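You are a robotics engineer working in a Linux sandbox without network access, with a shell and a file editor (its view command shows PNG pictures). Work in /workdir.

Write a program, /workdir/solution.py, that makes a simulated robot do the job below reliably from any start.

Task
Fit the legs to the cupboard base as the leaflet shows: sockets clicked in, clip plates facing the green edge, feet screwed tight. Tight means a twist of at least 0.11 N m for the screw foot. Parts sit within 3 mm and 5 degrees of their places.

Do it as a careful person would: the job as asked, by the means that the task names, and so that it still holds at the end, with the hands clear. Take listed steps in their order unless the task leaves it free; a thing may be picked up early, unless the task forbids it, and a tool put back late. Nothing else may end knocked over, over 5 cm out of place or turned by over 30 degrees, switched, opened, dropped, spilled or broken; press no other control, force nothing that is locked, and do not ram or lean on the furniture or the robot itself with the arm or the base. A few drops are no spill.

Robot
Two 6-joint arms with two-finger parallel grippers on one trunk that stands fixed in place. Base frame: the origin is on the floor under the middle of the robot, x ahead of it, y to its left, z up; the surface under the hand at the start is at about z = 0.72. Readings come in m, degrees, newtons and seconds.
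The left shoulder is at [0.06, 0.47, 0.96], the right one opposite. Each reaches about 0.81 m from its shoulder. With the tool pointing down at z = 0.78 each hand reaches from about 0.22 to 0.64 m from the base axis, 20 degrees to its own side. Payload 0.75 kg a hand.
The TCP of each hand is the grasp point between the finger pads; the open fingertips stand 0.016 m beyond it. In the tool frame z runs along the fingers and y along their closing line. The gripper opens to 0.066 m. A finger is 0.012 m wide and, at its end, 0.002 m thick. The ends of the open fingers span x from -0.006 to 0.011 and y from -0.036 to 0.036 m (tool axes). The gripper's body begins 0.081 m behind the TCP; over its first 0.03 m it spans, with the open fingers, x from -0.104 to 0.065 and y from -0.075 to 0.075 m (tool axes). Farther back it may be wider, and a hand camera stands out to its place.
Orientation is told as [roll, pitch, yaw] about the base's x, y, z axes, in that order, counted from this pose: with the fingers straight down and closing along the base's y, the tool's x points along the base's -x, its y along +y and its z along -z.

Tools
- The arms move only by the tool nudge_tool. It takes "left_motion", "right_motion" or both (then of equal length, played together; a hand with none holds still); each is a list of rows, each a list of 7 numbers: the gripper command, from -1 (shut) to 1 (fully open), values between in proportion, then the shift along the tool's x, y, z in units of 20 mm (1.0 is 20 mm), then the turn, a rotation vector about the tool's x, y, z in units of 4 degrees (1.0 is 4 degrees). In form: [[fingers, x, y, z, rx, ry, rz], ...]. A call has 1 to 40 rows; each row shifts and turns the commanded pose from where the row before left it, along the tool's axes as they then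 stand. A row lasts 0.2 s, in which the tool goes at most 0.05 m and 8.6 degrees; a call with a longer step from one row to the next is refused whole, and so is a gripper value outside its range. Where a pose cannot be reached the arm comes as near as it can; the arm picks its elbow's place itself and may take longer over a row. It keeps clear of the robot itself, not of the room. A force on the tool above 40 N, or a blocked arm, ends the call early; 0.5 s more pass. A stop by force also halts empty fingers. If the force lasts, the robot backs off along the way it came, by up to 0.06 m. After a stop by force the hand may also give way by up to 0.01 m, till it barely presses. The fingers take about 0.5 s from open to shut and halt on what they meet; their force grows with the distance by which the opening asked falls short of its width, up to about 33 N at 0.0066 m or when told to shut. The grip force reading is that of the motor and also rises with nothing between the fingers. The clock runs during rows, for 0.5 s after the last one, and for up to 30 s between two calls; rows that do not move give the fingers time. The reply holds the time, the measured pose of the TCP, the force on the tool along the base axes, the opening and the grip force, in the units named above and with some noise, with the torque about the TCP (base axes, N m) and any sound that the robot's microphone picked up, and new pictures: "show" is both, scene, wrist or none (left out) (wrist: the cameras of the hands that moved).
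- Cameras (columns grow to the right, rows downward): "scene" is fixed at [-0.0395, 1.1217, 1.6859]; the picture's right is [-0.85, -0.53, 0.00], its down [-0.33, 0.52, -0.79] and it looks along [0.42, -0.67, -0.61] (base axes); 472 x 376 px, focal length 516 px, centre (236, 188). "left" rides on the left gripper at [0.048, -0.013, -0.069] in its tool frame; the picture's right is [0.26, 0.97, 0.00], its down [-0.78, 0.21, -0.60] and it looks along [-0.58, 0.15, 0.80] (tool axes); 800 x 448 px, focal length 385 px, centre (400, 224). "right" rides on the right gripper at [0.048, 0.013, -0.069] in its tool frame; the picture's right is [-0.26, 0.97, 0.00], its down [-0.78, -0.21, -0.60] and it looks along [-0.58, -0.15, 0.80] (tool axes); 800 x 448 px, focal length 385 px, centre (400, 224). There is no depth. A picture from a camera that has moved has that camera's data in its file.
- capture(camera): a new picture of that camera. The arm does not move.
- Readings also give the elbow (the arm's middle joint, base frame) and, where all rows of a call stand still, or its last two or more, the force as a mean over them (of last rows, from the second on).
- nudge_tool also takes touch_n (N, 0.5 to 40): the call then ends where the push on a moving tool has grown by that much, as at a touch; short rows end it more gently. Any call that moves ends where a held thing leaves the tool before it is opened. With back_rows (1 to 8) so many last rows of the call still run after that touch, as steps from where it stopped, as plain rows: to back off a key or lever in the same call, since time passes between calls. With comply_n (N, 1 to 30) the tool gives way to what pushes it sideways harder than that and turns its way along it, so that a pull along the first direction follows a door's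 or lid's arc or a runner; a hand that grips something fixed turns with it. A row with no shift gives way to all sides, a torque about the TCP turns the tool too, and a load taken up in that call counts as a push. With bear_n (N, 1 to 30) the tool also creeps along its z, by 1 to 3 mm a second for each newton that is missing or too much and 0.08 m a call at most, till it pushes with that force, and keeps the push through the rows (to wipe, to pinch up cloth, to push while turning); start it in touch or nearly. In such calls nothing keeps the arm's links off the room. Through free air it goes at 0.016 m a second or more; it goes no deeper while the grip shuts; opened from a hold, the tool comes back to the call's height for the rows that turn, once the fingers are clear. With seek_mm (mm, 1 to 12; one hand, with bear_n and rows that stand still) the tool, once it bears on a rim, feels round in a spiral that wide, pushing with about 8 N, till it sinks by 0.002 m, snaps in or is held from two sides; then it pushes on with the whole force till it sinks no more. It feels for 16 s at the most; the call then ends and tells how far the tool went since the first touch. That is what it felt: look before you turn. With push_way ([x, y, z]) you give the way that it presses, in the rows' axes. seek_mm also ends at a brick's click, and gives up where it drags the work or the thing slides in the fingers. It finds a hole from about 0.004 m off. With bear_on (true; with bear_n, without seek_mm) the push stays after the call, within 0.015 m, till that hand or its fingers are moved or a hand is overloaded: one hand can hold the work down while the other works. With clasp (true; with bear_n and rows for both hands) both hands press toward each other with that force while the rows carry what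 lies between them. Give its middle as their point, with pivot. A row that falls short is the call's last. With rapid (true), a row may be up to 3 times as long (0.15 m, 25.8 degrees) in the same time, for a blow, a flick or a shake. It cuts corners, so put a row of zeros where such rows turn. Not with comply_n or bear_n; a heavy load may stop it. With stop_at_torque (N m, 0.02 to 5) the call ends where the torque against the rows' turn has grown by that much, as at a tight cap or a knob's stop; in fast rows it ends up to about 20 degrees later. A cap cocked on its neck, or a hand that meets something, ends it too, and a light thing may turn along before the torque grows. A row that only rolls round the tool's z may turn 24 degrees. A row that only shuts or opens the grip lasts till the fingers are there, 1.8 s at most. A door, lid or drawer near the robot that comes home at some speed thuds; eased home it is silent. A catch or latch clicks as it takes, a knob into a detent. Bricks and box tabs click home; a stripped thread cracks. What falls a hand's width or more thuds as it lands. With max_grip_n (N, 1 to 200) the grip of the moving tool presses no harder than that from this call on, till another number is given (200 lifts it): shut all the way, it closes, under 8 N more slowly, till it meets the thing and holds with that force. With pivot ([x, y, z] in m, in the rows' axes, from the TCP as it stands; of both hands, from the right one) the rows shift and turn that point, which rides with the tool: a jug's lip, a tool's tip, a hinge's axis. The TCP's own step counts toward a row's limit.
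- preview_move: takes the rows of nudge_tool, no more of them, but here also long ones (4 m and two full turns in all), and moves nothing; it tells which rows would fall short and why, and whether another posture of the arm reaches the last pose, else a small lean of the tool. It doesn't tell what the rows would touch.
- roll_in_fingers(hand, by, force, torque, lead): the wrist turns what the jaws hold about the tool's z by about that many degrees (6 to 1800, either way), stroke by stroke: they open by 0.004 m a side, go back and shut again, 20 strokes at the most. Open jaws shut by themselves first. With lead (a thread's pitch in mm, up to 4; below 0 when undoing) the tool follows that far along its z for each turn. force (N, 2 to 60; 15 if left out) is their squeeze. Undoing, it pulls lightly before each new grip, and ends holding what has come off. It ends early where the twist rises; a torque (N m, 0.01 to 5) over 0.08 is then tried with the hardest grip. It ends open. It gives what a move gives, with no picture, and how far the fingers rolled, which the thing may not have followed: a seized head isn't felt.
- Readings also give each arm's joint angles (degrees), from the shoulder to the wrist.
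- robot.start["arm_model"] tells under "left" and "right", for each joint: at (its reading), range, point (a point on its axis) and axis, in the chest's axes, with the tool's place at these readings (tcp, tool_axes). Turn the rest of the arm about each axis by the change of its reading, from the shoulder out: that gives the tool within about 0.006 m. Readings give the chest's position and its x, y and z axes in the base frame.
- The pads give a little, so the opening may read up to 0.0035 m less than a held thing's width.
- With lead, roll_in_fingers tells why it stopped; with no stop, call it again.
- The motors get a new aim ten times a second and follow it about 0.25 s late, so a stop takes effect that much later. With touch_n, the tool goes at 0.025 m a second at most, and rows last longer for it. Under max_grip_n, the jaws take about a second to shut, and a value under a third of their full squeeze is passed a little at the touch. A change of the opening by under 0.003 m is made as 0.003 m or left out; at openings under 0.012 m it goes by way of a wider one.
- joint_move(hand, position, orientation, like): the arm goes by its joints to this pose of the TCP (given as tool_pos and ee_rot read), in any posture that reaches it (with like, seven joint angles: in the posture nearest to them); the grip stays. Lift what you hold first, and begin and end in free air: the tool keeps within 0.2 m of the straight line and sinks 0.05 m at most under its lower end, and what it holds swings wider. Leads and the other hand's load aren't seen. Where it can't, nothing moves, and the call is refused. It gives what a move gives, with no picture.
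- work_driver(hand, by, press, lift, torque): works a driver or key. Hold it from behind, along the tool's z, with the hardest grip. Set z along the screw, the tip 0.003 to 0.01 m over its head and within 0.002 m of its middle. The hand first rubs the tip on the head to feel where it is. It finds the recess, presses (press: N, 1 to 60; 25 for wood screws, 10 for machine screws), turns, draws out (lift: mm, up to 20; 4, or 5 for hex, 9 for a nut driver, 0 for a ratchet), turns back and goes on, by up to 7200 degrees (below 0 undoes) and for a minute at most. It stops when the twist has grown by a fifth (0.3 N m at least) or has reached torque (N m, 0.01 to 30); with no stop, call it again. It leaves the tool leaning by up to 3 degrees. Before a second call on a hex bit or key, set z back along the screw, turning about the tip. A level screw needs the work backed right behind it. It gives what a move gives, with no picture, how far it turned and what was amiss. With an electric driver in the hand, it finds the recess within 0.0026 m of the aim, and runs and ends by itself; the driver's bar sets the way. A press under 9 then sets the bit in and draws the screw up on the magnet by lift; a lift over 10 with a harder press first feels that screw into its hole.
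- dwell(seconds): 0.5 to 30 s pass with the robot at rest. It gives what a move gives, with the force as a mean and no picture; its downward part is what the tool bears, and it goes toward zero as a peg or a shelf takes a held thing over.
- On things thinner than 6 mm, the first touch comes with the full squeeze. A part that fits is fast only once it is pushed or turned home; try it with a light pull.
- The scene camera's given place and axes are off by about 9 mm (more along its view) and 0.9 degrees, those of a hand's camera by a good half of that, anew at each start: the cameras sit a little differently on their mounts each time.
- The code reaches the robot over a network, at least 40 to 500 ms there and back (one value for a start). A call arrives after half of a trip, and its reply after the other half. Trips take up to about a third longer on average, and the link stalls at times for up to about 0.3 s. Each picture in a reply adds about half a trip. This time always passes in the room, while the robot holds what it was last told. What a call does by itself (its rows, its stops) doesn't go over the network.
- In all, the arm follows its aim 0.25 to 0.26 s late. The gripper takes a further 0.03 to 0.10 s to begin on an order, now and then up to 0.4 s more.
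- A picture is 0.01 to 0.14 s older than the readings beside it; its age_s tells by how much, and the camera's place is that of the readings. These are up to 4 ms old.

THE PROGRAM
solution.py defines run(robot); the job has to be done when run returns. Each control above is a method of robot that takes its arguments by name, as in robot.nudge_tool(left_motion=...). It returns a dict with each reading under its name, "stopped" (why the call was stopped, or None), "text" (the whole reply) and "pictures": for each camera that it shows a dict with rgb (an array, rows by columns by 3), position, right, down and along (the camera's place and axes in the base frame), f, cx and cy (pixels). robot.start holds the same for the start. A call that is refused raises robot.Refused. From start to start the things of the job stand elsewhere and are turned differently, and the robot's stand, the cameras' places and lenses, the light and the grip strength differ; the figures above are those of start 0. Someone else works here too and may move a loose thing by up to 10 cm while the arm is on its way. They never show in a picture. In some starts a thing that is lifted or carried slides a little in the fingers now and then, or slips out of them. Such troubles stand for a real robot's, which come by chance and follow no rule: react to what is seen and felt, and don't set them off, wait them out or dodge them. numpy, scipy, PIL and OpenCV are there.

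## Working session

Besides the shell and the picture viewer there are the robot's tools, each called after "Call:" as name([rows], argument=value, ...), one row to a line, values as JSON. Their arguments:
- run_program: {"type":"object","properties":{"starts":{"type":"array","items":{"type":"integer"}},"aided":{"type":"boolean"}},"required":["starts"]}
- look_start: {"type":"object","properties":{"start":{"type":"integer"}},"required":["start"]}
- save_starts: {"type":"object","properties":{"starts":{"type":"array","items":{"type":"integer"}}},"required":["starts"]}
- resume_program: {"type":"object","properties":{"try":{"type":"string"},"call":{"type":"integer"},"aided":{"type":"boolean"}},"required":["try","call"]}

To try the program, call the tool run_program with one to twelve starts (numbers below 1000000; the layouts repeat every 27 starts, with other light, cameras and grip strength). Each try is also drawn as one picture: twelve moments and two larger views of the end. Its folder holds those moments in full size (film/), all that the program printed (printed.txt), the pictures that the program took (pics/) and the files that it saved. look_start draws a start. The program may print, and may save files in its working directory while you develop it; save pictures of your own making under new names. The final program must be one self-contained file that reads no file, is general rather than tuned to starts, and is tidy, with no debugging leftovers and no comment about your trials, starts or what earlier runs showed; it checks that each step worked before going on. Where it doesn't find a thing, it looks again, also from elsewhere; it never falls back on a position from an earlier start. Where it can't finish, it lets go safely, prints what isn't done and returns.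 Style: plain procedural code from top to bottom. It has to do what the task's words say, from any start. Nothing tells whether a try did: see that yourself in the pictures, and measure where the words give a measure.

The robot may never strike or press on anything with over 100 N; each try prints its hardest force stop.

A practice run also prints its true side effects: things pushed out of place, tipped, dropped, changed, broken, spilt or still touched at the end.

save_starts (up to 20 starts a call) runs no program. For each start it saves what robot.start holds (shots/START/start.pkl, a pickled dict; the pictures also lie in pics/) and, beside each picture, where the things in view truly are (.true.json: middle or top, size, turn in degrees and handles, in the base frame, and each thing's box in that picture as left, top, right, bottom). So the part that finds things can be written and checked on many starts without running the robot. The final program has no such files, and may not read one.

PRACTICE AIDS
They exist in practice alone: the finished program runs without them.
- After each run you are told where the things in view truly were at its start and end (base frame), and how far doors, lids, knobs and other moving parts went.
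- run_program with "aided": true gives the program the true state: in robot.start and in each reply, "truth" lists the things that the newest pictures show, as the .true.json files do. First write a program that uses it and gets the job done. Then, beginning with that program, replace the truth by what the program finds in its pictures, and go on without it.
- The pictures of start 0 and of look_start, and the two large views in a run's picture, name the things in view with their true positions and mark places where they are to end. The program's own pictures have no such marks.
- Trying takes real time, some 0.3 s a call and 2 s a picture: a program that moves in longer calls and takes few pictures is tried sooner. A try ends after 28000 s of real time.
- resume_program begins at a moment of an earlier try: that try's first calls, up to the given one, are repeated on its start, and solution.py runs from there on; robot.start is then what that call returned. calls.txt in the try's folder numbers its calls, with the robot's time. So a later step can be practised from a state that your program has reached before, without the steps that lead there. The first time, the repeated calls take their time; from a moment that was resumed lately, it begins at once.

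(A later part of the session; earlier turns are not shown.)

```bash
cd /workdir && cat src/d_move.py src/e_calib.py
```

```text
# ---------------------------------------------------------------- moving the arms

FULL_OPENING = 0.066
JOINT_LOW = np.array([-165, -92, 23, -165, 9, -168]) * DEG
JOINT_HIGH = np.array([165, 68.5, 165, 165, 120, 168]) * DEG
AIM_LOW = np.array([-174, -103, 16, -174, 4, -174]) * DEG
AIM_HIGH = np.array([174, 69.6, 175, 174, 125, 174]) * DEG
STIFFNESS = np.array([80.0, 195.0, 240.0, 20.0, 70.0, 20.0])
SHOULDER_DOWN = np.array([0, 1.0, 0, 0, 0, 0])
LONGEST_REACH = 0.6035
TRAVEL_Z = 0.91
BACK_OFF = 0.06
PARKED = backward(shift(0.2, 0, 0.03) @ FINGERS_DOWN)
PAD = np.array([0.003, 0, 0.007])


def within_limits(q):
    return bool(((q > JOINT_LOW) & (q < JOINT_HIGH)).all())


def new_arm(start, hand):
    q = read_joints(start, hand)
    return {"hand": hand, "q": q, "aim": q.copy(), "grip": 1.0, "opening": FULL_OPENING,
            "play": np.zeros((6, 2)), "play_doubt": np.tile(np.diag([0.5, 0.15]) ** 2, (6, 1, 1)),
            "mount": inverse(shift(*SHOULDERS[hand]) @ forward(q)) @ picture_pose(start["pictures"][hand]),
            "model": np.r_[np.zeros(6), SHOULDERS[hand], np.zeros(9)], "sightings": [], "part": None, "parked": False}


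def tool_of(arm):
    return true_tool(arm["model"], arm["q"])


def resting_error(arm, q, way):
    """How far friction and weight leave each joint from its aim, after moving it in the given directions."""
    load = weight_on(q)
    middle = np.array([0, 0.24 * load[1] - 0.9, -0.13 * load[2], 0.2, 0.3 + 0.6 * load[4], 0])
    half = np.array([0.15, 0.14 * abs(load[1]), 0.55, 0.2, 0.35, 0.25])
    return (middle + arm["play"][:, 0] - way * (half + arm["play"][:, 1])) * DEG


def learn_play(arm, way, missed):
    """Update the middle and the half width of each joint's play from how far a gentle move has missed."""
    for joint in np.flatnonzero(np.abs(way) > 0.9):
        effect = np.array([1, -np.sign(way[joint])])
        doubt = arm["play_doubt"][joint] + np.diag([0.12, 0.04]) ** 2
        gain = doubt @ effect / (effect @ doubt @ effect + 0.18 ** 2)
        arm["play"][joint] = np.clip(arm["play"][joint] + gain * np.clip(missed[joint] / DEG, -1.2, 1.2), -1.5, 1.5)
        arm["play_doubt"][joint] = doubt - np.outer(gain, effect @ doubt)


def note_reply(job, reply):
    job["reply"] = reply
    for hand in HANDS:
        arm = job[hand]
        arm["q"], arm["opening"] = read_joints(reply, hand), reply[hand + "_grip_width"]
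        if arm["part"]:
            arm["part"]["pose"] = tool_of(arm) @ arm["held"]


def row_steps(q_from, q_to, stride):
    """Joint angles on the straight way between two postures, a row apart."""
    marks = [forward(q_from + (q_to - q_from) * share) for share in np.linspace(0, 1, 5)]
    steps = np.array([to_step(inverse(A) @ B) for A, B in zip(marks, marks[1:])])
    need = max(np.linalg.norm(steps[:, :3], axis=1).max() / stride, np.linalg.norm(steps[:, 3:], axis=1).max() / (7 * DEG))
    count = max(1, int(np.ceil(4 * need)))
    return [q_from + (q_to - q_from) * (i + 1) / count for i in range(count)]


def rows_for(aims, grips):
    poses = [forward(q) for q in aims]
    return [[float(grip), *(to_step(inverse(A) @ B) / np.repeat([0.02, 4 * DEG], 3)).tolist()]
            for A, B, grip in zip(poses, poses[1:], grips)]


def send(job, arm, rows, **options):
    arm["parked"] = False
    note_reply(job, job["robot"].nudge_tool(**{arm["hand"] + "_motion": rows}, **options))
    return job["reply"]


def drive(job, arm, goals, stride=0.045, **options):
    """Send the motors through a list of aims; False if they were stopped on the way."""
    aims = [arm["aim"]]
    for goal in goals:
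        aims += row_steps(aims[-1], np.clip(goal, AIM_LOW, AIM_HIGH), stride)
    rows = rows_for(aims, [arm["grip"]] * len(aims))
    for first in range(0, len(rows), 40):
        reply = send(job, arm, rows[first:first + 40], **(options if first + 40 >= len(rows) else {}))
        arm["aim"] = aims[min(first + 40, len(rows))]
        if reply["stopped"] or "out of reach" in reply["text"]:
            arm["aim"] = arm["q"].copy()
            return False
    return True


def push_offsets(arm, q, force):
    """How far past its place each joint must aim for the finger pads to push with a force."""
    here, *beside = (moved(true_tool(arm["model"], q + 1e-5 * unit), PAD) for unit in np.eye(7, 6, -1))
    return (beside - here) / 1e-5 @ force / STIFFNESS


def aims_along(arm, path, stride, error, force=None):
    """Aims that take the joints through a list of postures, each past its place by what friction will keep back."""
    aims, before, way = [], arm["q"], np.zeros(6)
    for goal in path:
        for q in row_steps(before, goal, stride):
            way = np.clip((q - before) / (0.08 * DEG), -1, 1)
            error = error + np.abs(way) * (resting_error(arm, q, np.sign(way)) - error)
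            aims.append(q - error + (0 if force is None else push_offsets(arm, q, force)))
            before = q
    return aims, way


def follow(job, arm, path, stride=0.03, learn=False, **options):
    """Take the joints through a list of postures. A gentle move in free air may be used to learn their play."""
    aims, way = aims_along(arm, path, stride, arm["q"] - arm["aim"])
    if not drive(job, arm, aims + aims[-1:] * ("show" in options), **options):
        return False
    if learn:
        learn_play(arm, way, arm["q"] - path[-1])
    return True


def in_reach(arm, tool):
    """The posture for a tool pose, drawn in toward the shoulder where that is too far out."""
    wrist = moved(tool, (0, 0, -WRIST_TO_TCP)) - arm["model"][6:9]
    over = max(0.0, 1 - np.sqrt(LONGEST_REACH ** 2 - wrist[2] ** 2) / length(wrist[:2]))
    return joints_for(arm["model"], shift(*(-over * wrist[:2])) @ tool)


def straight(arm, tool, start=None):
    """Postures that take the tool along a straight line."""
    start = tool_of(arm) if start is None else start
    count = 1 + int(length(tool[:3, 3] - start[:3, 3]) / 0.02)
    return [in_reach(arm, between(start, tool, (i + 1) / count)) for i in range(count)]


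def backed_off(arm, tool):
    """The tool drawn back along its fingers, and set steeper where the wrist would else come straight."""
    toward = heading(tool[:3, 2])
    for steeper in np.arange(0, 21, 5) * DEG:
        back = tool @ shift(z=-BACK_OFF)
        back[:3, :3] = (turn_z(toward) @ turn_y(steeper) @ turn_z(-toward) @ tool)[:3, :3]
        q = in_reach(arm, back)
        if within_limits(q) and q[4] > 15 * DEG:
            break
    return back


def grip_for(opening):
    return float(np.clip(2 * opening / FULL_OPENING - 1, -1, 1))


def set_fingers(job, arm, opening, **options):
    arm["grip"] = grip_for(opening)
    return drive(job, arm, [arm["aim"]], **options)


def miss_of(arm, tool, point=PAD):
    return moved(tool_of(arm), point) - moved(tool, point)


def settle(job, arm, tool, point=PAD, within=1.0 * MM, tries=4):
    """In free air, correct the joints till a point that rides with the tool stands at its place."""
    for left in range(tries, -1, -1):
        miss = miss_of(arm, tool, point)
        if length(miss[:2]) < within and abs(miss[2]) < within + 1.5 * MM:
            return True
        if not left or not follow(job, arm, [in_reach(arm, tool)], stride=0.008, learn=length(miss) < 0.008):
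            return False


def ease(job, arm):
    """Take the load off the joints without moving them."""
    return drive(job, arm, [arm["q"] - resting_error(arm, arm["q"], np.zeros(6))], 0.012)

# ---------------------------------------------------------------- learning where the arms truly are

MODEL_SPREAD = np.r_[np.full(6, 0.06), 0.03, 0.03, 0.002, 0.004, 0.004, 0.009, np.full(3, 0.007), np.full(3, 0.001)]


def camera_slopes(arm, q):
    """How the camera's pose changes with each figure of the arm's model."""
    back = inverse(true_camera(arm["model"], arm["mount"], q))
    changes = [back @ true_camera(arm["model"] + 1e-5 * unit, arm["mount"], q) for unit in np.eye(18)]
    return np.array([[T[0, 3], T[1, 3], T[2, 3], T[2, 1], T[0, 2], T[1, 0]] for T in changes]).T / 1e-5


def refit_model(arm, afresh=False):
    """Fit the arm's model to all camera poses that the panel has shown, and to the fingers' place in the picture."""
    for _ in range(5 if afresh else 2):
        known = np.diag(MODEL_SPREAD ** -2)
        told = known @ (arm["guess"] - arm["model"])
        if "fingers" in arm:
            known[9:15, 9:15] += arm["fingers"]["known"]
            told[9:15] += arm["fingers"]["known"] @ (arm["fingers"]["step"] - arm["model"][9:15])
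        for sighting in arm["sightings"]:
            if afresh or "slopes" not in sighting:
                sighting["slopes"] = camera_slopes(arm, sighting["q"])
            miss = to_step(inverse(true_camera(arm["model"], arm["mount"], sighting["q"])) @ sighting["camera"])
            sighting["misfit"] = miss @ sighting["known"] @ miss
            weight = sighting["known"] / (1 if afresh else 1 + sighting["misfit"] / 20)
            known += sighting["slopes"].T @ weight @ sighting["slopes"]
            told += sighting["slopes"].T @ weight @ miss
        arm["doubt"] = np.linalg.inv(known)
        arm["model"] = arm["model"] + arm["doubt"] @ told


def blurred(known, spread):
    """What is still known after an unknown step of the given spread."""
    return np.linalg.inv(np.linalg.inv(known + np.eye(6)) + spread)


def sight_panel(view, outline, spread, reaches):
    """The camera's pose as the panel's edges show it."""
    found = fit([view], view["camera"], inverse(view["camera"]), outline, spread, reaches)
    found["camera"] = view["camera"] @ from_step(-np.linalg.solve(found["known"] + np.linalg.inv(spread) / 100, found["told"]))
    found["likely"] = inverse(found["pose"]) @ view["camera"]
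    return found


def add_sighting(arm, q, found):
    arm["sightings"].append({"q": q, "camera": found["camera"], "known": blurred(found["known"], spread_of(0.3 * MM, 0.04 * DEG))})


def finger_outline(view, T):
    points, outward = silhouette(view, T, finger_blades(view["opening"]))
    tips = points[:, 2] > -0.018
    return points[tips], outward[tips], np.ones(tips.sum())


def sight_fingers(arm, views):
    """The camera's place on its mount, from the fingers' outline: they alone stay dark in all pictures."""
    usual = np.percentile([view["grey"] for view in views], 65, axis=0).astype(np.float32)
    tries = []
    for x, y, z in product((-4, 4), (-4, 4), (-16, -8, 0, 8, 16)):
        camera = arm["mount"] @ shift(x * MM, y * MM, z * MM)
        view = dict(views[0], grey=usual, camera=camera, hidden=np.zeros(usual.shape, np.uint8))
        found = fit([view], camera, inverse(camera), finger_outline, spread_of(6 * MM, 0.5 * DEG), (20, 10, 5, 2))
        tries.append((found["share"], inverse(found["pose"]) @ camera))
    camera = max(tries, key=lambda one: one[0])[1]
    found = fit([dict(view, camera=camera)], camera, inverse(camera), finger_outline, spread_of(6 * MM, 0.5 * DEG), (3, 2, 2))
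    if found["share"] > 0.4:
        arm["fingers"] = {"step": to_step(inverse(arm["mount"]) @ inverse(found["pose"]) @ camera),
                          "known": blurred(found["known"], spread_of(0.3 * MM, 0.15 * DEG))}
        arm["model"][9:12] = arm["fingers"]["step"][:3]
    return found


def renew(arm, view):
    """Give a view the camera's pose as the arm's model now has it, and mark what the fingers hide."""
    view["camera"] = true_camera(arm["model"], arm["mount"], view["q"])
    fingers = paint(view, true_tool(arm["model"], view["q"]), finger_pieces(view["opening"]))
    view["hidden"] = widened(fingers, 4 if "fingers" in arm else 20)


def calibrate(arm, views):
    """Fit the arm's model to pictures of the panel; True if they agree with it."""
    arm["guess"] = arm["model"].copy()
    sight_fingers(arm, views)
    for reaches in ((24, 16, 10, 6, 3, 2), (6, 3, 2, 2)):
        first_pass = not arm["sightings"]
        arm["sightings"] = []
        for view in views:
            renew(arm, view)
            turns = (-4 * DEG, 0, 4 * DEG) if first_pass and len(arm["sightings"]) < 3 else (0,)
            tries = [sight_panel(dict(view, camera=view["camera"] @ from_step([0, 0, 0, a, b, 0])), panel_outline,
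                                 spread_of(0.01, 0.05), reaches)
                     for a in turns for b in turns]
            found = max(tries, key=lambda one: one["on_edge"])
            if found["on_edge"] > 120:
                add_sighting(arm, view["q"], found)
                if first_pass:
                    refit_model(arm, afresh=True)
        refit_model(arm, afresh=True)
        refit_model(arm)
    for view in views:
        renew(arm, view)
    return sum(sighting["misfit"] < 30 for sighting in arm["sightings"]) >= 4


def view_from(job, arm):
    """The hand camera's picture of the last reply, with what the fingers hide marked."""
    view = new_view(job["reply"]["pictures"][arm["hand"]], true_camera(arm["model"], arm["mount"], arm["q"]))
    view.update(q=arm["q"], opening=arm["opening"], hand=arm["hand"])
    renew(arm, view)
    return view


def look_posture(arm, point, distance, turn, tilt):
    """The posture within reach that looks at a point from about the wished distance, side and tilt."""
    toward = heading(np.asarray(point) - arm["model"][6:9])
    for less, more in sorted(product((0, 0.3, 0.6, 1), np.arange(0, 50, 5) * DEG), key=lambda pair: 0.3 * pair[0] + pair[1]):
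        tool = aimed(toward + turn * (1 - less), tilt + more)
        camera = tool @ arm["mount"]
        tool[:3, 3] = point - camera[:3, 2] * distance - camera[:3, 3]
        tool[2, 3] = max(tool[2, 3], TRAVEL_Z + 0.04 * np.sin(max(tilt + more, 0)))
        q = joints_for(arm["model"], tool)
        if within_limits(q):
            return q
    return None


def look(job, arm, point, distance, turn, tilt):
    """Views of a point: one, or none where the arm cannot get there."""
    q = look_posture(arm, np.asarray(point, float), distance, turn * DEG * SIDE[arm["hand"]], tilt * DEG)
    if q is None or not travel(job, arm, q, show="wrist"):
        return []
    return [view_from(job, arm)]


def park(job, arm):
    if not arm["parked"]:
        travel(job, arm, PARKED)
        arm["parked"] = True


def spot_panel(view):
    """The rough pose of the white panel in a picture: a bright, even square with darker surroundings."""
    cell = 0.006
    xs, ys = np.arange(-0.3, 0.3, cell), np.arange(-0.45, 0.45, cell)
    at, seen = grid_pixels(view, xs, ys, PANEL_Z)
    white = sample(view["blue"], at) * seen
    best, place = 35, None
    u, v = np.meshgrid(*[np.arange(-36, 37) * cell] * 2, indexing="ij")
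    for yaw in np.arange(-40, 41, 8) * DEG:
        out = np.maximum(np.abs(u * np.cos(yaw) + v * np.sin(yaw)), np.abs(v * np.cos(yaw) - u * np.sin(yaw)))
        means = []
        for area in (out < 0.125, (out > 0.14) & (out < 0.165)):
            total, squares, share = (cv2.filter2D(layer.astype(np.float32), -1, area / area.sum(), borderType=cv2.BORDER_CONSTANT)
                                     for layer in (white, white ** 2, seen))
            mean = total / np.maximum(share, 0.5)
            means.append((mean, np.sqrt(np.abs(squares / np.maximum(share, 0.5) - mean ** 2)), share))
        score = (means[0][0] - means[0][1] - means[1][0]) * (means[1][2] > 0.45)
        i, j = np.unravel_index(score.argmax(), score.shape)
        if score[i, j] > best:
            best, place = score[i, j], shift(xs[i], ys[j]) @ turn_z(yaw)
    return place


def colour_along(views, x):
    """The middle colour of a line across the panel."""
    line = np.c_[np.full(21, x), np.linspace(-0.1, 0.1, 21), np.full(21, PANEL_Z)]
    colours = [(1.0, 1.0, 1.0)]
    for view in views:
        at = pixels(view, moved(inverse(view["camera"]), line))
        colours += list(sample(view["rgb"], at[inside(view, at) & (sample(view["hidden"], at) == 0)]))
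    return np.median(colours, axis=0)


def green_edge_in_front(views):
    red, green, blue = colour_along(views, -0.137) / colour_along(views, -0.05)
    return green > red and green > 1.15 * blue


PANEL_LOOKS = [((-0.03, 0), 0.35, 0, 5), ((0, 0), 0.3, 35, 20), ((-0.02, 0), 0.32, -30, 12), ((0.03, 0), 0.32, 10, 35),
               ((-0.03, 0), 0.25, -15, 20), ((-0.1, 0), 0.36, 0, -5), ((-0.03, 0), 0.21, 20, 30)]


def find_panel(job, arm):
    """Find the panel with this arm's camera, and learn from it how the arm truly stands; returns the pictures."""
    for across, turn in ((0, 0), (0.2, -20), (-0.2, 20), (0, 30), (0, -30)):
        arm["model"] = np.r_[np.zeros(6), SHOULDERS[arm["hand"]] - (WORK_AHEAD, 0, 0), np.zeros(9)]
        arm["sightings"] = []
        arm.pop("guess", None)
        views = look(job, arm, (-0.03, across, PANEL_Z), 0.42, turn, 8)
        place = spot_panel(views[0]) if views else None
        if place is None:
            continue
        arm["model"][6:9] = moved(inverse(place), arm["model"][6:9])
        arm["model"][0] -= heading(place[:3, 0])
        for point, distance, side, tilt in PANEL_LOOKS:
            views += look(job, arm, (*point, PANEL_Z), distance, side, tilt)
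        if calibrate(arm, views) and green_edge_in_front(views):
            return views
    return []
```

```bash
cd /workdir && cat src/f_parts.py
```

```text
# ---------------------------------------------------------------- finding the parts

CELL = 0.003
RIM = 20
GRID = [np.arange(-0.33, 0.2, CELL), np.arange(-0.48, 0.48, CELL), np.arange(TABLE_Z, 0.85, CELL)]


def darkness(view):
    """1 where a pixel is as dark as the black parts, 0 where it is as light as the board."""
    if "dark" not in view:
        value = cv2.medianBlur(view["rgb"].max(axis=2), 5).astype(np.float32)
        usual = np.clip(np.median(value[view["hidden"] == 0]), 130, 185)
        view["dark"] = np.clip((0.68 - value / usual) / 0.16, 0, 1).astype(np.float32)
    return view["dark"]


def sweep(views):
    """Two volumes: the share of views in which a cell is dark, by its height over the ground under it,
    and how a cell stands out as a thin light line, by its height over the table."""
    xs, ys, zs = GRID
    sums = np.zeros((len(zs), len(xs), len(ys), 3), np.float32)
    for view in views:
        seen = (view["hidden"] == 0).astype(np.float32)
        layers = cv2.merge([seen, darkness(view) * seen, view["blue"] * seen])
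        lens = np.array([[view["f"], 0, view["centre"][0]], [0, view["f"], view["centre"][1]], [0, 0, 1]])
        for k, z in enumerate(zs):
            H = lens @ inverse(view["camera"])[:3] @ np.array([[0, CELL, xs[0]], [CELL, 0, ys[0]], [0, 0, z], [0, 0, 1]])
            depth = (H[2, 0] * np.arange(len(ys)) + H[2, 1] * np.arange(len(xs))[:, None] + H[2, 2]).astype(np.float32)
            weight = np.clip((0.62 - depth) / 0.3, 0, 1) * (depth > 0.05)
            sums[k] += cv2.warpPerspective(layers, H, depth.shape[::-1], flags=cv2.INTER_LINEAR | cv2.WARP_INVERSE_MAP) * weight[..., None]
    count = np.maximum(sums[..., 0], 1.2)
    blue = sums[..., 2] / count
    lines = np.array([cv2.morphologyEx(layer, cv2.MORPH_TOPHAT, np.ones((3, 3))) for layer in blue])
    ground = np.round((ground_under(block(xs, ys, (0,))) - TABLE_Z) / CELL).astype(int).reshape(len(xs), len(ys))
    dark = np.take_along_axis(sums[..., 1] / count, np.minimum(np.arange(32)[:, None, None] + ground, len(zs) - 1), axis=0)
    return [np.pad(volume, ((0, 0), (RIM, RIM), (RIM, RIM))) for volume in (dark, np.minimum(lines, 20) / 20)]


def gathered(volume, points, levels):
    """The volume's mean over a set of points, for the points set down on each cell of the given levels."""
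    total = np.zeros((len(levels), volume.shape[1] - 2 * RIM, volume.shape[2] - 2 * RIM), np.float32)
    for i, j, k in np.round(points / CELL).astype(int):
        total += volume[np.clip(levels + k, 0, len(volume) - 1), RIM + i:RIM + i + total.shape[1], RIM + j:RIM + j + total.shape[2]]
    return total / len(points)


def peaks(scored, levels, least, count):
    """The best poses, well apart, among pairs of a turned pose and its scores at each place."""
    best, which, turns = -np.inf, 0, []
    for T, scores in scored:
        which = np.where(scores > best, len(turns), which)
        best = np.maximum(best, scores)
        turns.append(T)
    found = []
    while len(found) < count and best.max() > least:
        k, i, j = np.unravel_index(best.argmax(), best.shape)
        found.append(shift(GRID[0][i], GRID[1][j], GRID[2][levels[k]]) @ turns[which[k, i, j]])
        best[:, max(i - 7, 0):i + 8, max(j - 7, 0):j + 8] = -1
    return found


def round_guesses(dark, kind, slant, sunk):
    """Where a black part may rest, leaning by slant: its inside is dark in all views, its surroundings are not."""
    points = block(*[np.arange(-0.036, 0.037, 0.006)] * 2, np.arange(sunk + 0.003, 0.1, 0.005))
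    out = outside_by(kind, points)
    body, shell = points[out < -0.002], points[(out > 0.004) & (out < 0.009)]
    body, shell = (some[np.linspace(0, len(some) - 1, 50).astype(int)] for some in (body, shell))
    level, scored = np.zeros(1, int), []
    for yaw in np.arange(0, 180 if kind == "tube" else 360, 15) * DEG if slant % 180 else (0,):
        T = turn_z(yaw) @ turn_y(slant * DEG) @ shift(*np.negative(MIDDLES[kind]))
        T[2, 3] -= lowest(kind, T) + sunk
        around = moved(T, shell)
        scored.append((T, 2 * gathered(dark, moved(T, body), level) - 1 - gathered(dark, around[around[:, 2] > 0.006], level)))
    return [shift(z=ground_under(moved(T, MIDDLES[kind])) - TABLE_Z) @ T for T in peaks(scored, level, 0.05, 18)]


def clip_guesses(lines, slant):
    """Where a clip may rest: the top faces of its ring and its plate show as thin light lines."""
    tops = np.vstack([arc(0.0183, 0.018), block((0.0283,), np.linspace(-0.02, 0.02, 9), (0.026,))]) - (0, 0, 0.018)
    gaps = np.array([(0, 0, 0), (0.009, 0, 0), (-0.009, 0, 0), (0, 0.009, 0), (0, -0.009, 0), (-0.019, 0, 0)])
    levels = np.arange(5, 20)
    turns = [turn_z(toward) @ turn_y(slant * DEG) @ turn_z(yaw - toward)
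             for toward in (np.arange(0, 360, 45) * DEG if slant else (0,)) for yaw in np.arange(0, 360, 20) * DEG]
    scored = ((T @ shift(z=-0.018), gathered(lines, moved(T, tops), levels) - 0.5 * gathered(lines, moved(T, gaps), levels)) for T in turns)
    return peaks(scored, levels, 0.3, 4)


def round_outline(kind, view, T):
    """A round part's silhouette; from near by, also the rim of its bore and the outer edges of a tube's rings."""
    edges = [silhouette(view, T, PIECES[kind])]
    seen, eye = inverse(view["camera"]) @ T, (inverse(T) @ view["camera"])[:3, 3]
    if kind in BORES and length(eye - MIDDLES[kind]) < 0.2:
        radius, top = BORES[kind]
        if eye[2] - top > 0.1 * length(eye[:2]):
            edges.append(loop_edges(view, T, ring(radius, top)))
        if kind == "tube":
            for z, way in ((0.0758, -1), (0.0818, 1)):
                near_side = moved(turn_z(heading(eye) - 45 * DEG), ring(0.016, z)[:11])[::way]
                edges.append(along_edges(view, seen, near_side[:-1], near_side[1:]))
    points, outward = (np.vstack(column) for column in zip(*edges))
    placed = moved(T, points)
    shown = placed[:, 2] > ground_under(placed) + 0.002
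    return points[shown], outward[shown], np.ones(shown.sum())


def clip_outline(view, T):
    """The edges of a clip's light top faces."""
    ring_top = np.vstack([arc(0.02, 0.018), arc(0.0165, 0.018)[::-1]])
    points, outward = loop_edges(view, T, ring_top)
    shown = (points[:, 0] < 0.018) | (np.abs(points[:, 1]) > 0.0085)
    if (inverse(T) @ view["camera"])[0, 3] > 0.0265:
        shown &= sample(widened(paint(view, T, [CLIP_PLATE]), 2), pixels(view, moved(inverse(view["camera"]) @ T, points))) == 0
    plate, plate_outward = loop_edges(view, T, CLIP_PLATE[[1, 5, 7, 3]])
    points, outward = np.vstack([points[shown], plate]), np.vstack([outward[shown], plate_outward])
    return points, outward, -np.ones(len(points))


def hiding(view, parts, but=None):
    """The view with the given parts left out of account."""
    mask = np.zeros_like(view["hidden"])
    for part in parts:
        if part is not but:
            paint(view, part["pose"], PIECES[part["kind"]], mask)
    return dict(view, hidden=view["hidden"] | widened(mask, 3))


def sight(job, arm, view):
    """Let what a view shows of the panel improve the arm's model."""
    renew(arm, view)
    slopes = camera_slopes(arm, view["q"])
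    spread = 4 * slopes @ arm["doubt"] @ slopes.T + spread_of(1 * MM, 0.2 * DEG)
    found = sight_panel(hiding(view, job["parts"]), panel_outline, spread, (8, 4, 2, 2))
    if found["on_edge"] > 60 and found["share"] > 0.6:
        add_sighting(arm, view["q"], found)
        refit_model(arm)
        renew(arm, view)
    return view


def views_of(views, point, most=8):
    """The nearest views that show a point."""
    near = []
    for view in views:
        here = moved(inverse(view["camera"]), point)
        at = pixels(view, here)[None]
        if here[2] > 0.03 and inside(view, at, 15)[0] and sample(view["hidden"], at)[0] == 0:
            near.append((length(here), view))
    return [view for _, view in sorted(near, key=lambda pair: pair[0])[:most]]


def fit_part(views, kind, T, spread, reaches, frame=None):
    """Fit a part's outline to the views. Its "worth" is high where the outline lies on edges and nothing gainsays it."""
    frame = shift(*moved(T, MIDDLES[kind])) if frame is None else frame
    outline = clip_outline if kind == "clip" else partial(round_outline, kind)
    found = fit(views, frame, inverse(frame) @ T, outline, spread, reaches, "blue" if kind == "clip" else "tone")
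    found["worth"] = found["share"] * min(1, found["in_sight"] / 60)
    if kind != "clip":
        light = 0
        for view in views:
            points, outward, _ = outline(view, found["pose"])
            at = pixels(view, moved(inverse(view["camera"]) @ found["pose"], points)) - 3 * outward
            matt = (points[:, 2] < 0.044) | (kind != "foot")
            light += (matt & inside(view, at) & (sample(view["hidden"], at) == 0) & (sample(darkness(view), at) < 0.3)).sum()
        found["worth"] -= light / max(found["in_sight"], 1)
    return found


def ringed_end_up(views, T):
    """A tube's pose with z toward the end that bears the light rings."""
    marks = []
    for view in views:
        eye = (inverse(T) @ view["camera"])[:2, 3]
        line = block(*(eye / length(eye) * 0.016)[:, None], np.arange(-3, 89) * MM)
        grey = sample(view["grey"], pixels(view, moved(inverse(view["camera"]) @ T, line)))
        ends = np.array([grey[:24], grey[::-1][:24]])
        floor = np.maximum(np.minimum.accumulate(ends, axis=1), np.minimum.accumulate(ends[:, ::-1], axis=1)[:, ::-1])
        marks.append((ends - floor).max(axis=1))
    low_end, high_end = np.median(marks, axis=0)
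    return (T @ shift(z=0.085) @ turn_y(np.pi) if low_end > high_end + 8 else T), np.median(marks, axis=0)


def clashes(kind, T, parts):
    here = moved(T, MIDDLES[kind])
    return any(length((here - middle(part))[:2]) < 0.028 for part in parts)


def missing(job, kind):
    return COUNTS[kind] - sum(part["kind"] == kind for part in job["parts"])


def detect(job, views):
    """Add to the known parts those that the views show; standing ones are sought first."""
    dark, lines = sweep(views)
    for rests, slants, spread, least in ((STANDING, (0,), spread_of((6 * MM, 6 * MM, 2 * MM), (1 * DEG, 1 * DEG, 8 * DEG)), 0.72),
                                         (STANDING + FALLEN, (0, 20, 38), spread_of(6 * MM, 8 * DEG), 0.45)):
        guesses = []
        if any(missing(job, kind) for kind in DRUMS):
            guesses += [(rest[0], T) for rest in rests for T in round_guesses(dark, *rest)]
        if missing(job, "clip"):
            guesses += [("clip", T) for slant in slants for T in clip_guesses(lines, slant)]
        tried = []
        for kind, T in guesses:
            near = views_of(views, moved(T, MIDDLES[kind]))
            if len(near) >= 2 and not clashes(kind, T, job["parts"]):
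                near = [hiding(view, job["parts"]) for view in near]
                found = fit_part(near, kind, T, spread, (9, 5, 3))
                if found["worth"] > 0.3:
                    tried.append((fit_part(near, kind, found["pose"], spread, (5, 3, 3)), kind, near))
        taken = list(job["parts"])
        for found, kind, near in sorted(tried, key=lambda one: -one[0]["worth"]):
            T = ringed_end_up(near, found["pose"])[0] if kind == "tube" else found["pose"]
            if found["worth"] > least and not clashes(kind, T, taken):
                taken.append({"kind": kind, "pose": T, "leg": None, "fast": False, "failures": 0, "waiting": 0})
                job["parts"] += taken[-1:] if missing(job, kind) else []


def sight_part(job, views, part, starts, spread, frame=None):
    """Correct a part's pose from views of it, trying from several poses; False if they don't show it there."""
    others = [other for other in job["parts"] if part["kind"] != "clip" or other["leg"] is None or other["leg"] != part["leg"]]
    views, best = [hiding(view, others, part) for view in views], {"worth": 0.45}
    for T in starts:
        found = fit_part(views, part["kind"], T, spread, (16, 10, 5, 3, 2), frame)
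        best = found if found["worth"] > best["worth"] + 0.02 else best
        if best["worth"] > 0.85:
            break
    part["pose"] = best.get("pose", part["pose"])
    return "pose" in best


def sight_resting(job, views, part):
    """As sight_part, for a part that is loose on the bench or sits on a leg."""
    starts = [shift(z=z * MM) @ part["pose"] for z in (0, 4, -4)]
    if part["leg"] is None:
        tilt = 1.5 * DEG if lean(part["pose"]) < 8 * DEG else 5 * DEG
        return sight_part(job, views, part, starts, spread_of((5 * MM, 5 * MM, 2 * MM), (tilt, tilt, 8 * DEG)))
    spread = spread_of((0.6 * MM, 0.6 * MM, 3 * MM), (2.5 * DEG, 2.5 * DEG, 8 * DEG))
    return sight_part(job, views, part, starts, spread, shift(*HOLES[part["leg"]]))


def forget(job, part):
    job["parts"] = [other for other in job["parts"] if other is not part]


SURVEY_LOOKS = [((-0.14, 0.27), 0.33, -35, 0), ((0.05, 0.25), 0.3, -25, 5), ((-0.14, 0.25), 0.33, 45, 0), ((0.04, 0.24), 0.3, 40, 5),
                ((-0.17, 0.05), 0.33, 35, 0), ((-0.17, 0.05), 0.33, -25, -8), ((-0.14, -0.15), 0.36, -10, 20)]
WIDER_LOOKS = [((0.05, 0.4), 0.3, 0, 10), ((-0.1, 0.4), 0.3, -40, 0), ((-0.24, 0.36), 0.3, 20, -15), ((-0.25, 0.22), 0.3, -30, -15),
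               ((-0.25, 0.1), 0.3, 10, -15), ((-0.25, -0.02), 0.3, -20, -5), ((-0.05, 0.18), 0.28, 0, 0), ((0.08, 0.05), 0.3, 10, 25)]


def looks_with(job, arm, looks):
    """Views from a list of looks that are told for the left arm, and mirrored for the right."""
    return [sight(job, arm, view) for (x, y), distance, turn, tilt in looks
            for view in look(job, arm, (x, y * SIDE[arm["hand"]], 0.77), distance, turn, tilt)]


def search(job, near=None, views=()):
    """Look for the parts that are missing: first round a place, then over the whole bench. True if all are known."""
    views = list(views)
    rounds = [[(hand, looks) for hand in HANDS] for looks in (SURVEY_LOOKS, WIDER_LOOKS)]
    if near is not None:
        rounds.insert(0, [(hand, [((near[0], near[1] * SIDE[hand]), 0.34, turn, tilt) for turn, tilt in ((-40, 0), (0, 15), (45, 0))])
                          for hand in HANDS if near[1] * SIDE[hand] > -0.12])
    for one in rounds:
        for hand, looks in one:
            views += looks_with(job, job[hand], looks)
        for view in views:
            renew(job[view["hand"]], view)
        for part in job["parts"]:
            shown = views_of(views, middle(part))
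            if part["leg"] is None and len(shown) > 2 and not sight_resting(job, shown, part):
                forget(job, part)
        detect(job, views)
        if not any(missing(job, kind) for kind in COUNTS):
            return True
    return False
```

```bash
cd /workdir && cat src/g_plan.py src/h_work.py
```

```text
# ---------------------------------------------------------------- choosing grasps and ways

# For each kind: the height on its axis at which it is gripped, its width there, and the opening that goes round it.
GRIPS = {"socket": (0.034, 0.04, 0.06), "tube": (0.062, 0.032, 0.052), "clip": (0.014, 0.04, 0.06), "foot": (0.04, 0.05, 0.066)}
MAP_CELL, MAP_CORNER, MAP_SIZE = 0.002, np.array([-0.6, -0.8]), (480, 800)
MARGINS = ((0.01, 0.0), (0.006, 0.7), (0.004, 2.0), (0.0, 8.0))
RELAY_SPOTS = [(-0.03, 0), (-0.09, 0), (0.02, 0), (-0.04, 0.05), (-0.04, -0.05), (-0.215, 0), (-0.215, 0.08), (-0.215, -0.08),
               (-0.215, 0.16), (-0.215, -0.16), (-0.08, 0.21), (-0.08, -0.21)]


def spaced(low, high):
    return np.linspace(low, high, int(np.ceil((high - low) / 0.012)) + 1)


def shell_points(xs, ys, zs):
    points = block(spaced(*xs), spaced(*ys), spaced(*zs))
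    return points[((points == points.min(axis=0)) | (points == points.max(axis=0))).any(axis=1)]


BODY_POINTS = np.vstack([shell_points((-0.036, 0.036), (-0.078, 0.078), (-0.12, -0.078)),
                         shell_points((-0.106, 0.067), (-0.036, 0.036), (-0.14, -0.078)),
                         shell_points((0.032, 0.068), (-0.034, 0.034), (-0.08, -0.06)),
                         shell_points((-0.04, 0.04), (-0.04, 0.04), (-0.23, -0.14))])


def hand_points(opening):
    pieces = finger_pieces(opening)
    blades = [piece[:4] + share * (piece[4:] - piece[:4]) for piece in pieces[::3] for share in np.linspace(0, 1, 14)]
    return np.vstack([BODY_POINTS, *pieces, *blades, *[(blade[:2] + blade[2:]) / 2 for blade in blades]])


def terrain(job, without=None):
    """Maps of how high things stand, widened by several margins. Behind the board and at the robot it keeps well clear."""
    if "bare" not in job:
        points = block(*[MAP_CORNER[i] + MAP_CELL * np.arange(MAP_SIZE[i]) for i in (0, 1)], (0,)).reshape(*MAP_SIZE, 3)
        x, y = points[..., 0], points[..., 1]
        job["bare"] = np.max([ground_under(points), np.minimum(TABLE_Z + 2.2 * (x - 0.165), 0.98),
                              0.79 * ((x > 0.04) & (y < -0.385)), 0.85 * (x < job["right"]["model"][6] + 0.14)], axis=0).astype(np.float32)
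    heights = job["bare"].copy()
    pieces = [moved(part["pose"], piece) for part in job["parts"] if part is not without for piece in PIECES[part["kind"]]]
    for piece in sorted(pieces, key=lambda points: points[:, 2].max()):
        cells = np.round((piece[:, :2] - MAP_CORNER) / MAP_CELL).astype(np.int32)
        cv2.fillConvexPoly(heights, cv2.convexHull(cells[:, ::-1].copy()), float(piece[:, 2].max()))
    return [widened(heights, round(margin / MAP_CELL)) + margin / 4 for margin, _ in MARGINS]


def heights_at(heights, points):
    i, j = np.clip(np.round((points[:, :2] - MAP_CORNER) / MAP_CELL).astype(int), 0, np.array(MAP_SIZE) - 1).T
    return heights[i, j]


def crowding(maps, points):
    """The cost of how near the points come to things; endless where they are inside."""
    for heights, (_, cost) in zip(maps, MARGINS):
        if (points[:, 2] > heights_at(heights, points)).all():
            return cost
    return np.inf


def strain(q):
    """The cost of a posture that is twisted, stooping, or near a straight elbow or wrist."""
    if not within_limits(q):
        return np.inf
    shoulder, elbow, roll, wrist, twist = q[1:] / DEG
    return length([max(0, shoulder - 62) / 3, max(0, 40 - elbow) / 14, roll / 60, max(0, 35 - wrist) / 12, twist / 130]) ** 2


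def cheapest(arm, maps, points, tools, rise=0.04):
    """Of several tool poses the one that is easiest to reach and roomiest, with its cost."""
    best = (np.inf, None)
    costs = [strain(joints_for(arm["model"], tool)) for tool in tools]
    for index in np.argsort(costs):
        cost, tool = costs[index], tools[index]
        if cost >= best[0]:
            break
        if all(within_limits(joints_for(arm["model"], near)) for near in (shift(z=rise) @ tool, backed_off(arm, tool))):
            cost += crowding(maps, moved(tool, points))
            best = min(best, (cost, tool), key=lambda pair: pair[0])
    return best


def swept_points(kind):
    """The open hand on its way in along the fingers."""
    points = hand_points(GRIPS[kind][2])
    return np.vstack([points - (0, 0, back) for back in (0, BACK_OFF / 2, BACK_OFF)])


def grasps(kind):
    """The tool's poses in a part's frame, each with a cost. A grip by the very fingertips reaches a little farther."""
    if kind == "clip":
        choices = [(toward + side, tilt, higher, 0, (side / 20) ** 2 + (tilt / 15) ** 2 + higher * 400) for toward in (0, 180)
                   for side in (-16, 0, 16) for tilt in (-20, -10, 0, 10, 20) for higher in (0, 0.004)]
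    else:
        choices = [(0, tilt, 0, 0, (tilt / 40) ** 2) for tilt in np.arange(-140, 141, 5)]
        choices += [(0, tilt, 0.002, 0.005, (tilt / 40) ** 2 + 3) for tilt in (45, 47.5, 50, 52.5, 55, 57.5) if kind != "foot"]
    return [(shift(z=GRIPS[kind][0] + higher) @ aimed(toward * DEG, tilt * DEG) @ shift(*-PAD) @ shift(z=-short), cost)
            for toward, tilt, higher, short, cost in choices]


def spun(kind, T, grasp, step=10):
    """The tool's poses for one grasp on a part; round parts can be gripped from any side that keeps the jaws level."""
    if kind == "clip":
        tools = [T @ grasp]
    else:
        T = T @ turn_z(heading(T[2, :2]) - heading(grasp[:3, 1]) + np.pi / 2)
        tools = [T @ turn_z(spin * DEG) @ grasp for spin in (range(0, 360, step) if abs(T[2, 2]) > 0.97 else (0, 180))]
    return [tool for tool in tools if tool[2, 2] < -0.45]


def options(job, maps, kind, T, keys=None):
    """For each hand and grasp with which a part at T can be taken or put: the cost and the tool's pose."""
    found, points, choices = {}, swept_points(kind), grasps(kind)
    for hand, index in product(HANDS, range(len(choices))) if keys is None else keys:
        if length(T[:3, 3] - job[hand]["model"][6:9]) < 0.83:
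            cost, tool = cheapest(job[hand], maps, points, spun(kind, T, choices[index][0]))
            if cost < np.inf:
                found[hand, index] = (cost + choices[index][1] / 2, tool)
    return found


def best_link(taking, putting):
    """The cheapest hand and grasp that serves at both ends."""
    return min(((taking[key][0] + putting[key][0], key) for key in taking if key in putting), default=(np.inf, None))


def relay_poses(job, kind, slant):
    """Free, level places on which a part can be set down."""
    places = []
    for x, y in RELAY_SPOTS:
        if all(length(middle(part)[:2] - (x, y)) > 0.07 for part in job["parts"]):
            for yaw in range(0, 360, 60) if kind == "clip" or slant else (0,):
                T = turn_z(yaw * DEG) @ turn_y(slant * DEG) @ shift(*np.negative(MIDDLES[kind]))
                places.append(shift(x, y, ground_under(np.array([x, y, 0])) - lowest(kind, T)) @ T)
    return places


def plan_move(job, kind, goal):
    """Which loose part to take and how. Where no single grasp brings one to the goal, "relay" is where to set it down first."""
    loose = [part for part in job["parts"] if part["kind"] == kind and part["leg"] is None]
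    maps = terrain(job)
    putting = options(job, maps, kind, goal)
    plans = []

    def consider(takings, place, ends, extra):
        for part, taking in zip(loose, takings):
            cost, key = best_link(taking, ends)
            if key:
                plans.append({"cost": cost + extra + 3 * (part["failures"] - part["waiting"]), "part": part,
                              "hand": key[0], "grasp": inverse(part["pose"]) @ taking[key][1], "relay": place})

    consider([options(job, terrain(job, part), kind, part["pose"], putting) for part in loose], None, putting, 0)
    if putting and min((plan["cost"] for plan in plans), default=np.inf) > 9:
        takings = [options(job, terrain(job, part), kind, part["pose"]) for part in loose]
        keys = set(putting).union(*takings)
        for slant in [0] + [rest[1] for rest in FALLEN if rest[0] == kind and 60 < rest[1] < 120]:
            for place in relay_poses(job, kind, slant) if not (slant and plans) else ():
                there = options(job, maps, kind, place, keys)
                consider(takings, place, there, 4 + min(best_link(there, putting)[0], 50))
    return min(plans, key=lambda plan: plan["cost"], default=None)


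def travel(job, arm, q, stride=0.03, **options):
    """Go to a posture by the lowest way that clears everything."""
    if q is not PARKED:
        park(job, job[OTHER[arm["hand"]]])
    if "guess" not in arm:
        return follow(job, arm, [q], **options)
    points = hand_points(arm["opening"])
    if arm["part"]:
        points = np.vstack([points, moved(arm["held"], np.vstack(PIECES[arm["part"]["kind"]]))])
    heights = terrain(job, arm["part"])[0]
    start, end = tool_of(arm), true_tool(arm["model"], q)
    for z in np.arange(0.8, 1.05, 0.02):
        up, down = (in_reach(arm, shift(z=max(z - T[2, 3], 0)) @ T) for T in (start, end))
        passed = np.vstack([moved(true_tool(arm["model"], up + share * (down - up)), points) for share in np.linspace(0, 1, 25)])
        if (passed[:, 2] > heights_at(heights, passed) + (0.035 if arm["part"] else 0.025)).all():
            break
    path = [up] * bool(z > start[2, 3]) + [down] * bool(z > end[2, 3])
    return follow(job, arm, path + [q], stride, **options)


# ---------------------------------------------------------------- taking and putting parts

# For each kind: how high over its hole it comes to rest when put in, how far it slides to get there, and what carries it.
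SEATS = {"socket": (-0.01, 0.01, None), "tube": (0.004, 0.028, "socket"), "clip": (0.032, 0.057, "tube"), "foot": (0.075, 0.014, "tube")}
HOVER = 0.03
GAP = 0.004
PECKS = np.vstack([np.zeros((2, 3)), ring(1.6 * MM, 0, 4)[[0, 2, 1, 3]], ring(2.8 * MM, 0, 7)])


def on_leg(job, kind, leg):
    return next((part for part in job["parts"] if part["kind"] == kind and part["leg"] == leg), None)


def way_in(job, kind, leg):
    """A part's poses where it first meets a leg and where it comes to rest, on the axis of what carries it."""
    height, slide, carrier = SEATS[kind]
    axis = on_leg(job, carrier, leg)["pose"] if carrier else shift(*HOLES[leg])
    return [shift(*moved(axis, (0, 0, PANEL_Z + z - axis[2, 3]))[:2], PANEL_Z + z) @ turn_z(np.pi) for z in (height + slide, height)]


def fresh_view(job, arm):
    return sight(job, arm, view_from(job, arm))


def find_again(job, arm, part):
    """Look for a part that the last picture didn't show at its place: from two more sides, then all about."""
    views = [sight(job, arm, view) for turn in (-30, 30) for view in look(job, arm, middle(part), 0.24, turn, 10)]
    if not sight_resting(job, views, part):
        forget(job, part)
        search(job, middle(part), views)


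def holding(arm):
    return arm["opening"] > 0.014


def take_hold(job, arm, part, grasp):
    """Come up to a part, look at it, and shut the fingers on it. False where it isn't there or isn't gripped."""
    _, width, opening = GRIPS[part["kind"]]
    arm["grip"] = grip_for(opening)
    if not travel(job, arm, in_reach(arm, backed_off(arm, part["pose"] @ grasp)), show="wrist"):
        return False
    if not sight_resting(job, [fresh_view(job, arm)], part):
        find_again(job, arm, part)
        return False
    tool = part["pose"] @ grasp
    there = (follow(job, arm, straight(arm, tool @ shift(z=-0.012)), stride=0.012)
             and follow(job, arm, straight(arm, tool), stride=0.005) and length(miss_of(arm, tool)) < 0.008)
    if there:
        settle(job, arm, tool, within=1.5 * MM, tries=2)
        set_fingers(job, arm, 0)
    if not there or not width - 0.008 < arm["opening"] < width + 0.004:
        draw_back(job, arm, opening)
        find_again(job, arm, part)
        return False
    held = inverse(tool_of(arm)) @ part["pose"]
    arm.update(part=part, held=shift(y=-moved(held, (0, 0, GRIPS[part["kind"]][0]))[1]) @ held)
    return True


def draw_back(job, arm, opening):
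    """Open the fingers, and draw them back to where the camera sees what they held."""
    ease(job, arm)
    arm["part"] = None
    set_fingers(job, arm, opening)
    return follow(job, arm, straight(arm, backed_off(arm, tool_of(arm))), stride=0.012, show="wrist")


def let_go(job, arm, place):
    """Release the held part, and see whether it has come to rest at its place."""
    part = arm["part"]
    clear = draw_back(job, arm, GRIPS[part["kind"]][2])
    part["pose"] = shift(z=place[2, 3] - part["pose"][2, 3]) @ part["pose"]
    if not clear or not sight_resting(job, [fresh_view(job, arm)], part):
        find_again(job, arm, part)


def sight_held(job, arm):
    """Correct how the part lies in the fingers from the newest picture; it may have slid or swung between them."""
    view = fresh_view(job, arm)
    pads = tool_of(arm) @ shift(*PAD)
    starts = [shift(z=-slid * MM) @ pads @ turn_y(swung * DEG) @ shift(*-PAD) @ arm["held"]
              for swung in (0, -15, 15) for slid in (0, 4, 8, 12, 16, 20, 25, -4)]
    if sight_part(job, [view], arm["part"], starts, spread_of((4 * MM, 0.8 * MM, 4 * MM), (2 * DEG, 7 * DEG, 2 * DEG)), pads):
        arm["held"] = inverse(tool_of(arm)) @ arm["part"]["pose"]


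def best_tool(job, arm, goal):
    """The cost and the tool's pose for bringing the held part to a goal."""
    kind = arm["part"]["kind"]
    return cheapest(arm, terrain(job, arm["part"]), swept_points(kind), spun(kind, goal, inverse(arm["held"])))


def hover_over(job, arm, goal, rise):
    """Carry the held part to above a goal and look at it there. Returns the goal, spun as the hand will have it."""
    for _ in range(3):
        tool = best_tool(job, arm, goal)[1]
        if tool is None or not travel(job, arm, in_reach(arm, shift(z=rise + HOVER) @ tool), show="wrist") or not holding(arm):
            return None
        spun_goal = tool @ arm["held"]
        sight_held(job, arm)
        if within_limits(joints_for(arm["model"], spun_goal @ inverse(arm["held"]))):
            return spun_goal
    return None


def carry_to(job, arm, T, stride, **options):
    """Take the held part straight to a pose."""
    return follow(job, arm, straight(arm, T @ inverse(arm["held"])), stride, **options) and holding(arm)


def set_down(job, arm, place):
    place = hover_over(job, arm, place, 0)
    if place is None or not carry_to(job, arm, shift(z=GAP) @ place, 0.008):
        return False
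    settle(job, arm, shift(z=GAP) @ place @ inverse(arm["held"]), within=2 * MM, tries=2)
    carry_to(job, arm, shift(z=-2 * MM) @ place, 0.003)
    arm["part"]["waiting"] = 1
    let_go(job, arm, place)
    return True


def set_aside(job, arm):
    """Put the held part down on a free place: upright if that can be done, else as it is."""
    part, kind = arm["part"], arm["part"]["kind"]
    as_it_is = shift(*-middle(part)) @ part["pose"]
    places = relay_poses(job, kind, 0)
    places = sorted(places, key=lambda T: best_tool(job, arm, T)[0])[:2] + [
        shift(*moved(T, MIDDLES[kind])[:2], lowest(kind, T) - lowest(kind, as_it_is)) @ as_it_is for T in places]
    return any(holding(arm) and set_down(job, arm, place) for place in places)


def press_home(job, arm, seat, forces):
    """Press the held part down ever harder, steering the fingers to stay over its seat. True at a click or when it is down."""
    tool, aside = seat @ inverse(arm["held"]), np.zeros(2)
    for force in forces:
        miss = miss_of(arm, tool)
        if arm["part"]["kind"] != "socket" and miss[2] < 2 * MM:
            return True
        aside = np.clip(aside - 1.2 * miss[:2], -0.008, 0.008)
        q = in_reach(arm, shift(*aside, miss[2] - 1 * MM) @ tool)
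        aim = q - resting_error(arm, q, SHOULDER_DOWN) + push_offsets(arm, q, (0, 0, -force))
        drive(job, arm, [aim], 0.012)
        if "snap" in job["reply"]["text"]:
            return True
    return False


def put_on_leg(job, arm, leg):
    """Lower the held part into its seat. Where it lands on the rim, lift it, look, and try a little to one side."""
    part, kind = arm["part"], arm["part"]["kind"]
    mouth, seat = way_in(job, kind, leg)
    spun_seat = hover_over(job, arm, seat, SEATS[kind][1])
    if spun_seat is None:
        return False
    mouth[:3, :3] = seat[:3, :3] = spun_seat[:3, :3]
    for aside in PECKS:
        over = shift(*aside) @ mouth
        if not carry_to(job, arm, shift(z=GAP) @ over, 0.006, learn=True):
            return False
        settle(job, arm, shift(z=GAP) @ over @ inverse(arm["held"]), arm["held"][:3, 3], within=0.7 * MM)
        carry_to(job, arm, shift(z=-0.012 if kind == "socket" else -0.009) @ over, 0.004)
        if part["pose"][2, 3] < mouth[2, 3] - (2.5 if kind == "socket" else 4) * MM:
            break
        if not carry_to(job, arm, shift(z=0.012) @ over, 0.008, show="wrist"):
            return False
        sight_held(job, arm)
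    else:
        return False
    if kind != "socket":
        carry_to(job, arm, seat, 0.006)
    part["fast"] = press_home(job, arm, seat, CLICK_FORCES if kind == "socket" else (3, 5, 7, 9)) and kind != "foot"
    part["leg"] = leg
    let_go(job, arm, seat)
    return True


CLICK_FORCES = (10, 14, 18, 21, 24, 24, 27, 27, 30, 30, 30)


def bring(job, kind, leg):
    """Take a loose part to its leg, or to a place from which it can be taken there."""
    plan = plan_move(job, kind, way_in(job, kind, leg)[1])
    if plan is None:
        search(job)
        return
    arm, part = job[plan["hand"]], plan["part"]
    part["failures"] += 1
    if not take_hold(job, arm, part, plan["grasp"]):
        return
    if carry_to(job, arm, shift(z=0.035) @ part["pose"], 0.006):
        if put_on_leg(job, arm, leg) if plan["relay"] is None else set_down(job, arm, plan["relay"]):
            part["failures"] -= 1
            return
    if not set_aside(job, arm):
        arm["part"] = None
        forget(job, part)
        search(job, middle(part))


def press_again(job, part):
    """Grip a part that isn't home on its leg, and press it down."""
    kind, seat = part["kind"], way_in(job, part["kind"], part["leg"])[1]
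    choices = options(job, terrain(job, part), kind, part["pose"])
    if choices:
        hand, index = min(choices, key=lambda key: choices[key][0])
        arm = job[hand]
        if take_hold(job, arm, part, inverse(part["pose"]) @ choices[hand, index][1]):
            seat = seat if kind == "clip" else seat @ turn_z(heading((inverse(seat) @ part["pose"])[:3, 0]))
            part["fast"] = press_home(job, arm, seat, CLICK_FORCES if kind == "socket" else (3, 6, 9, 12, 15))
            let_go(job, arm, seat)
```

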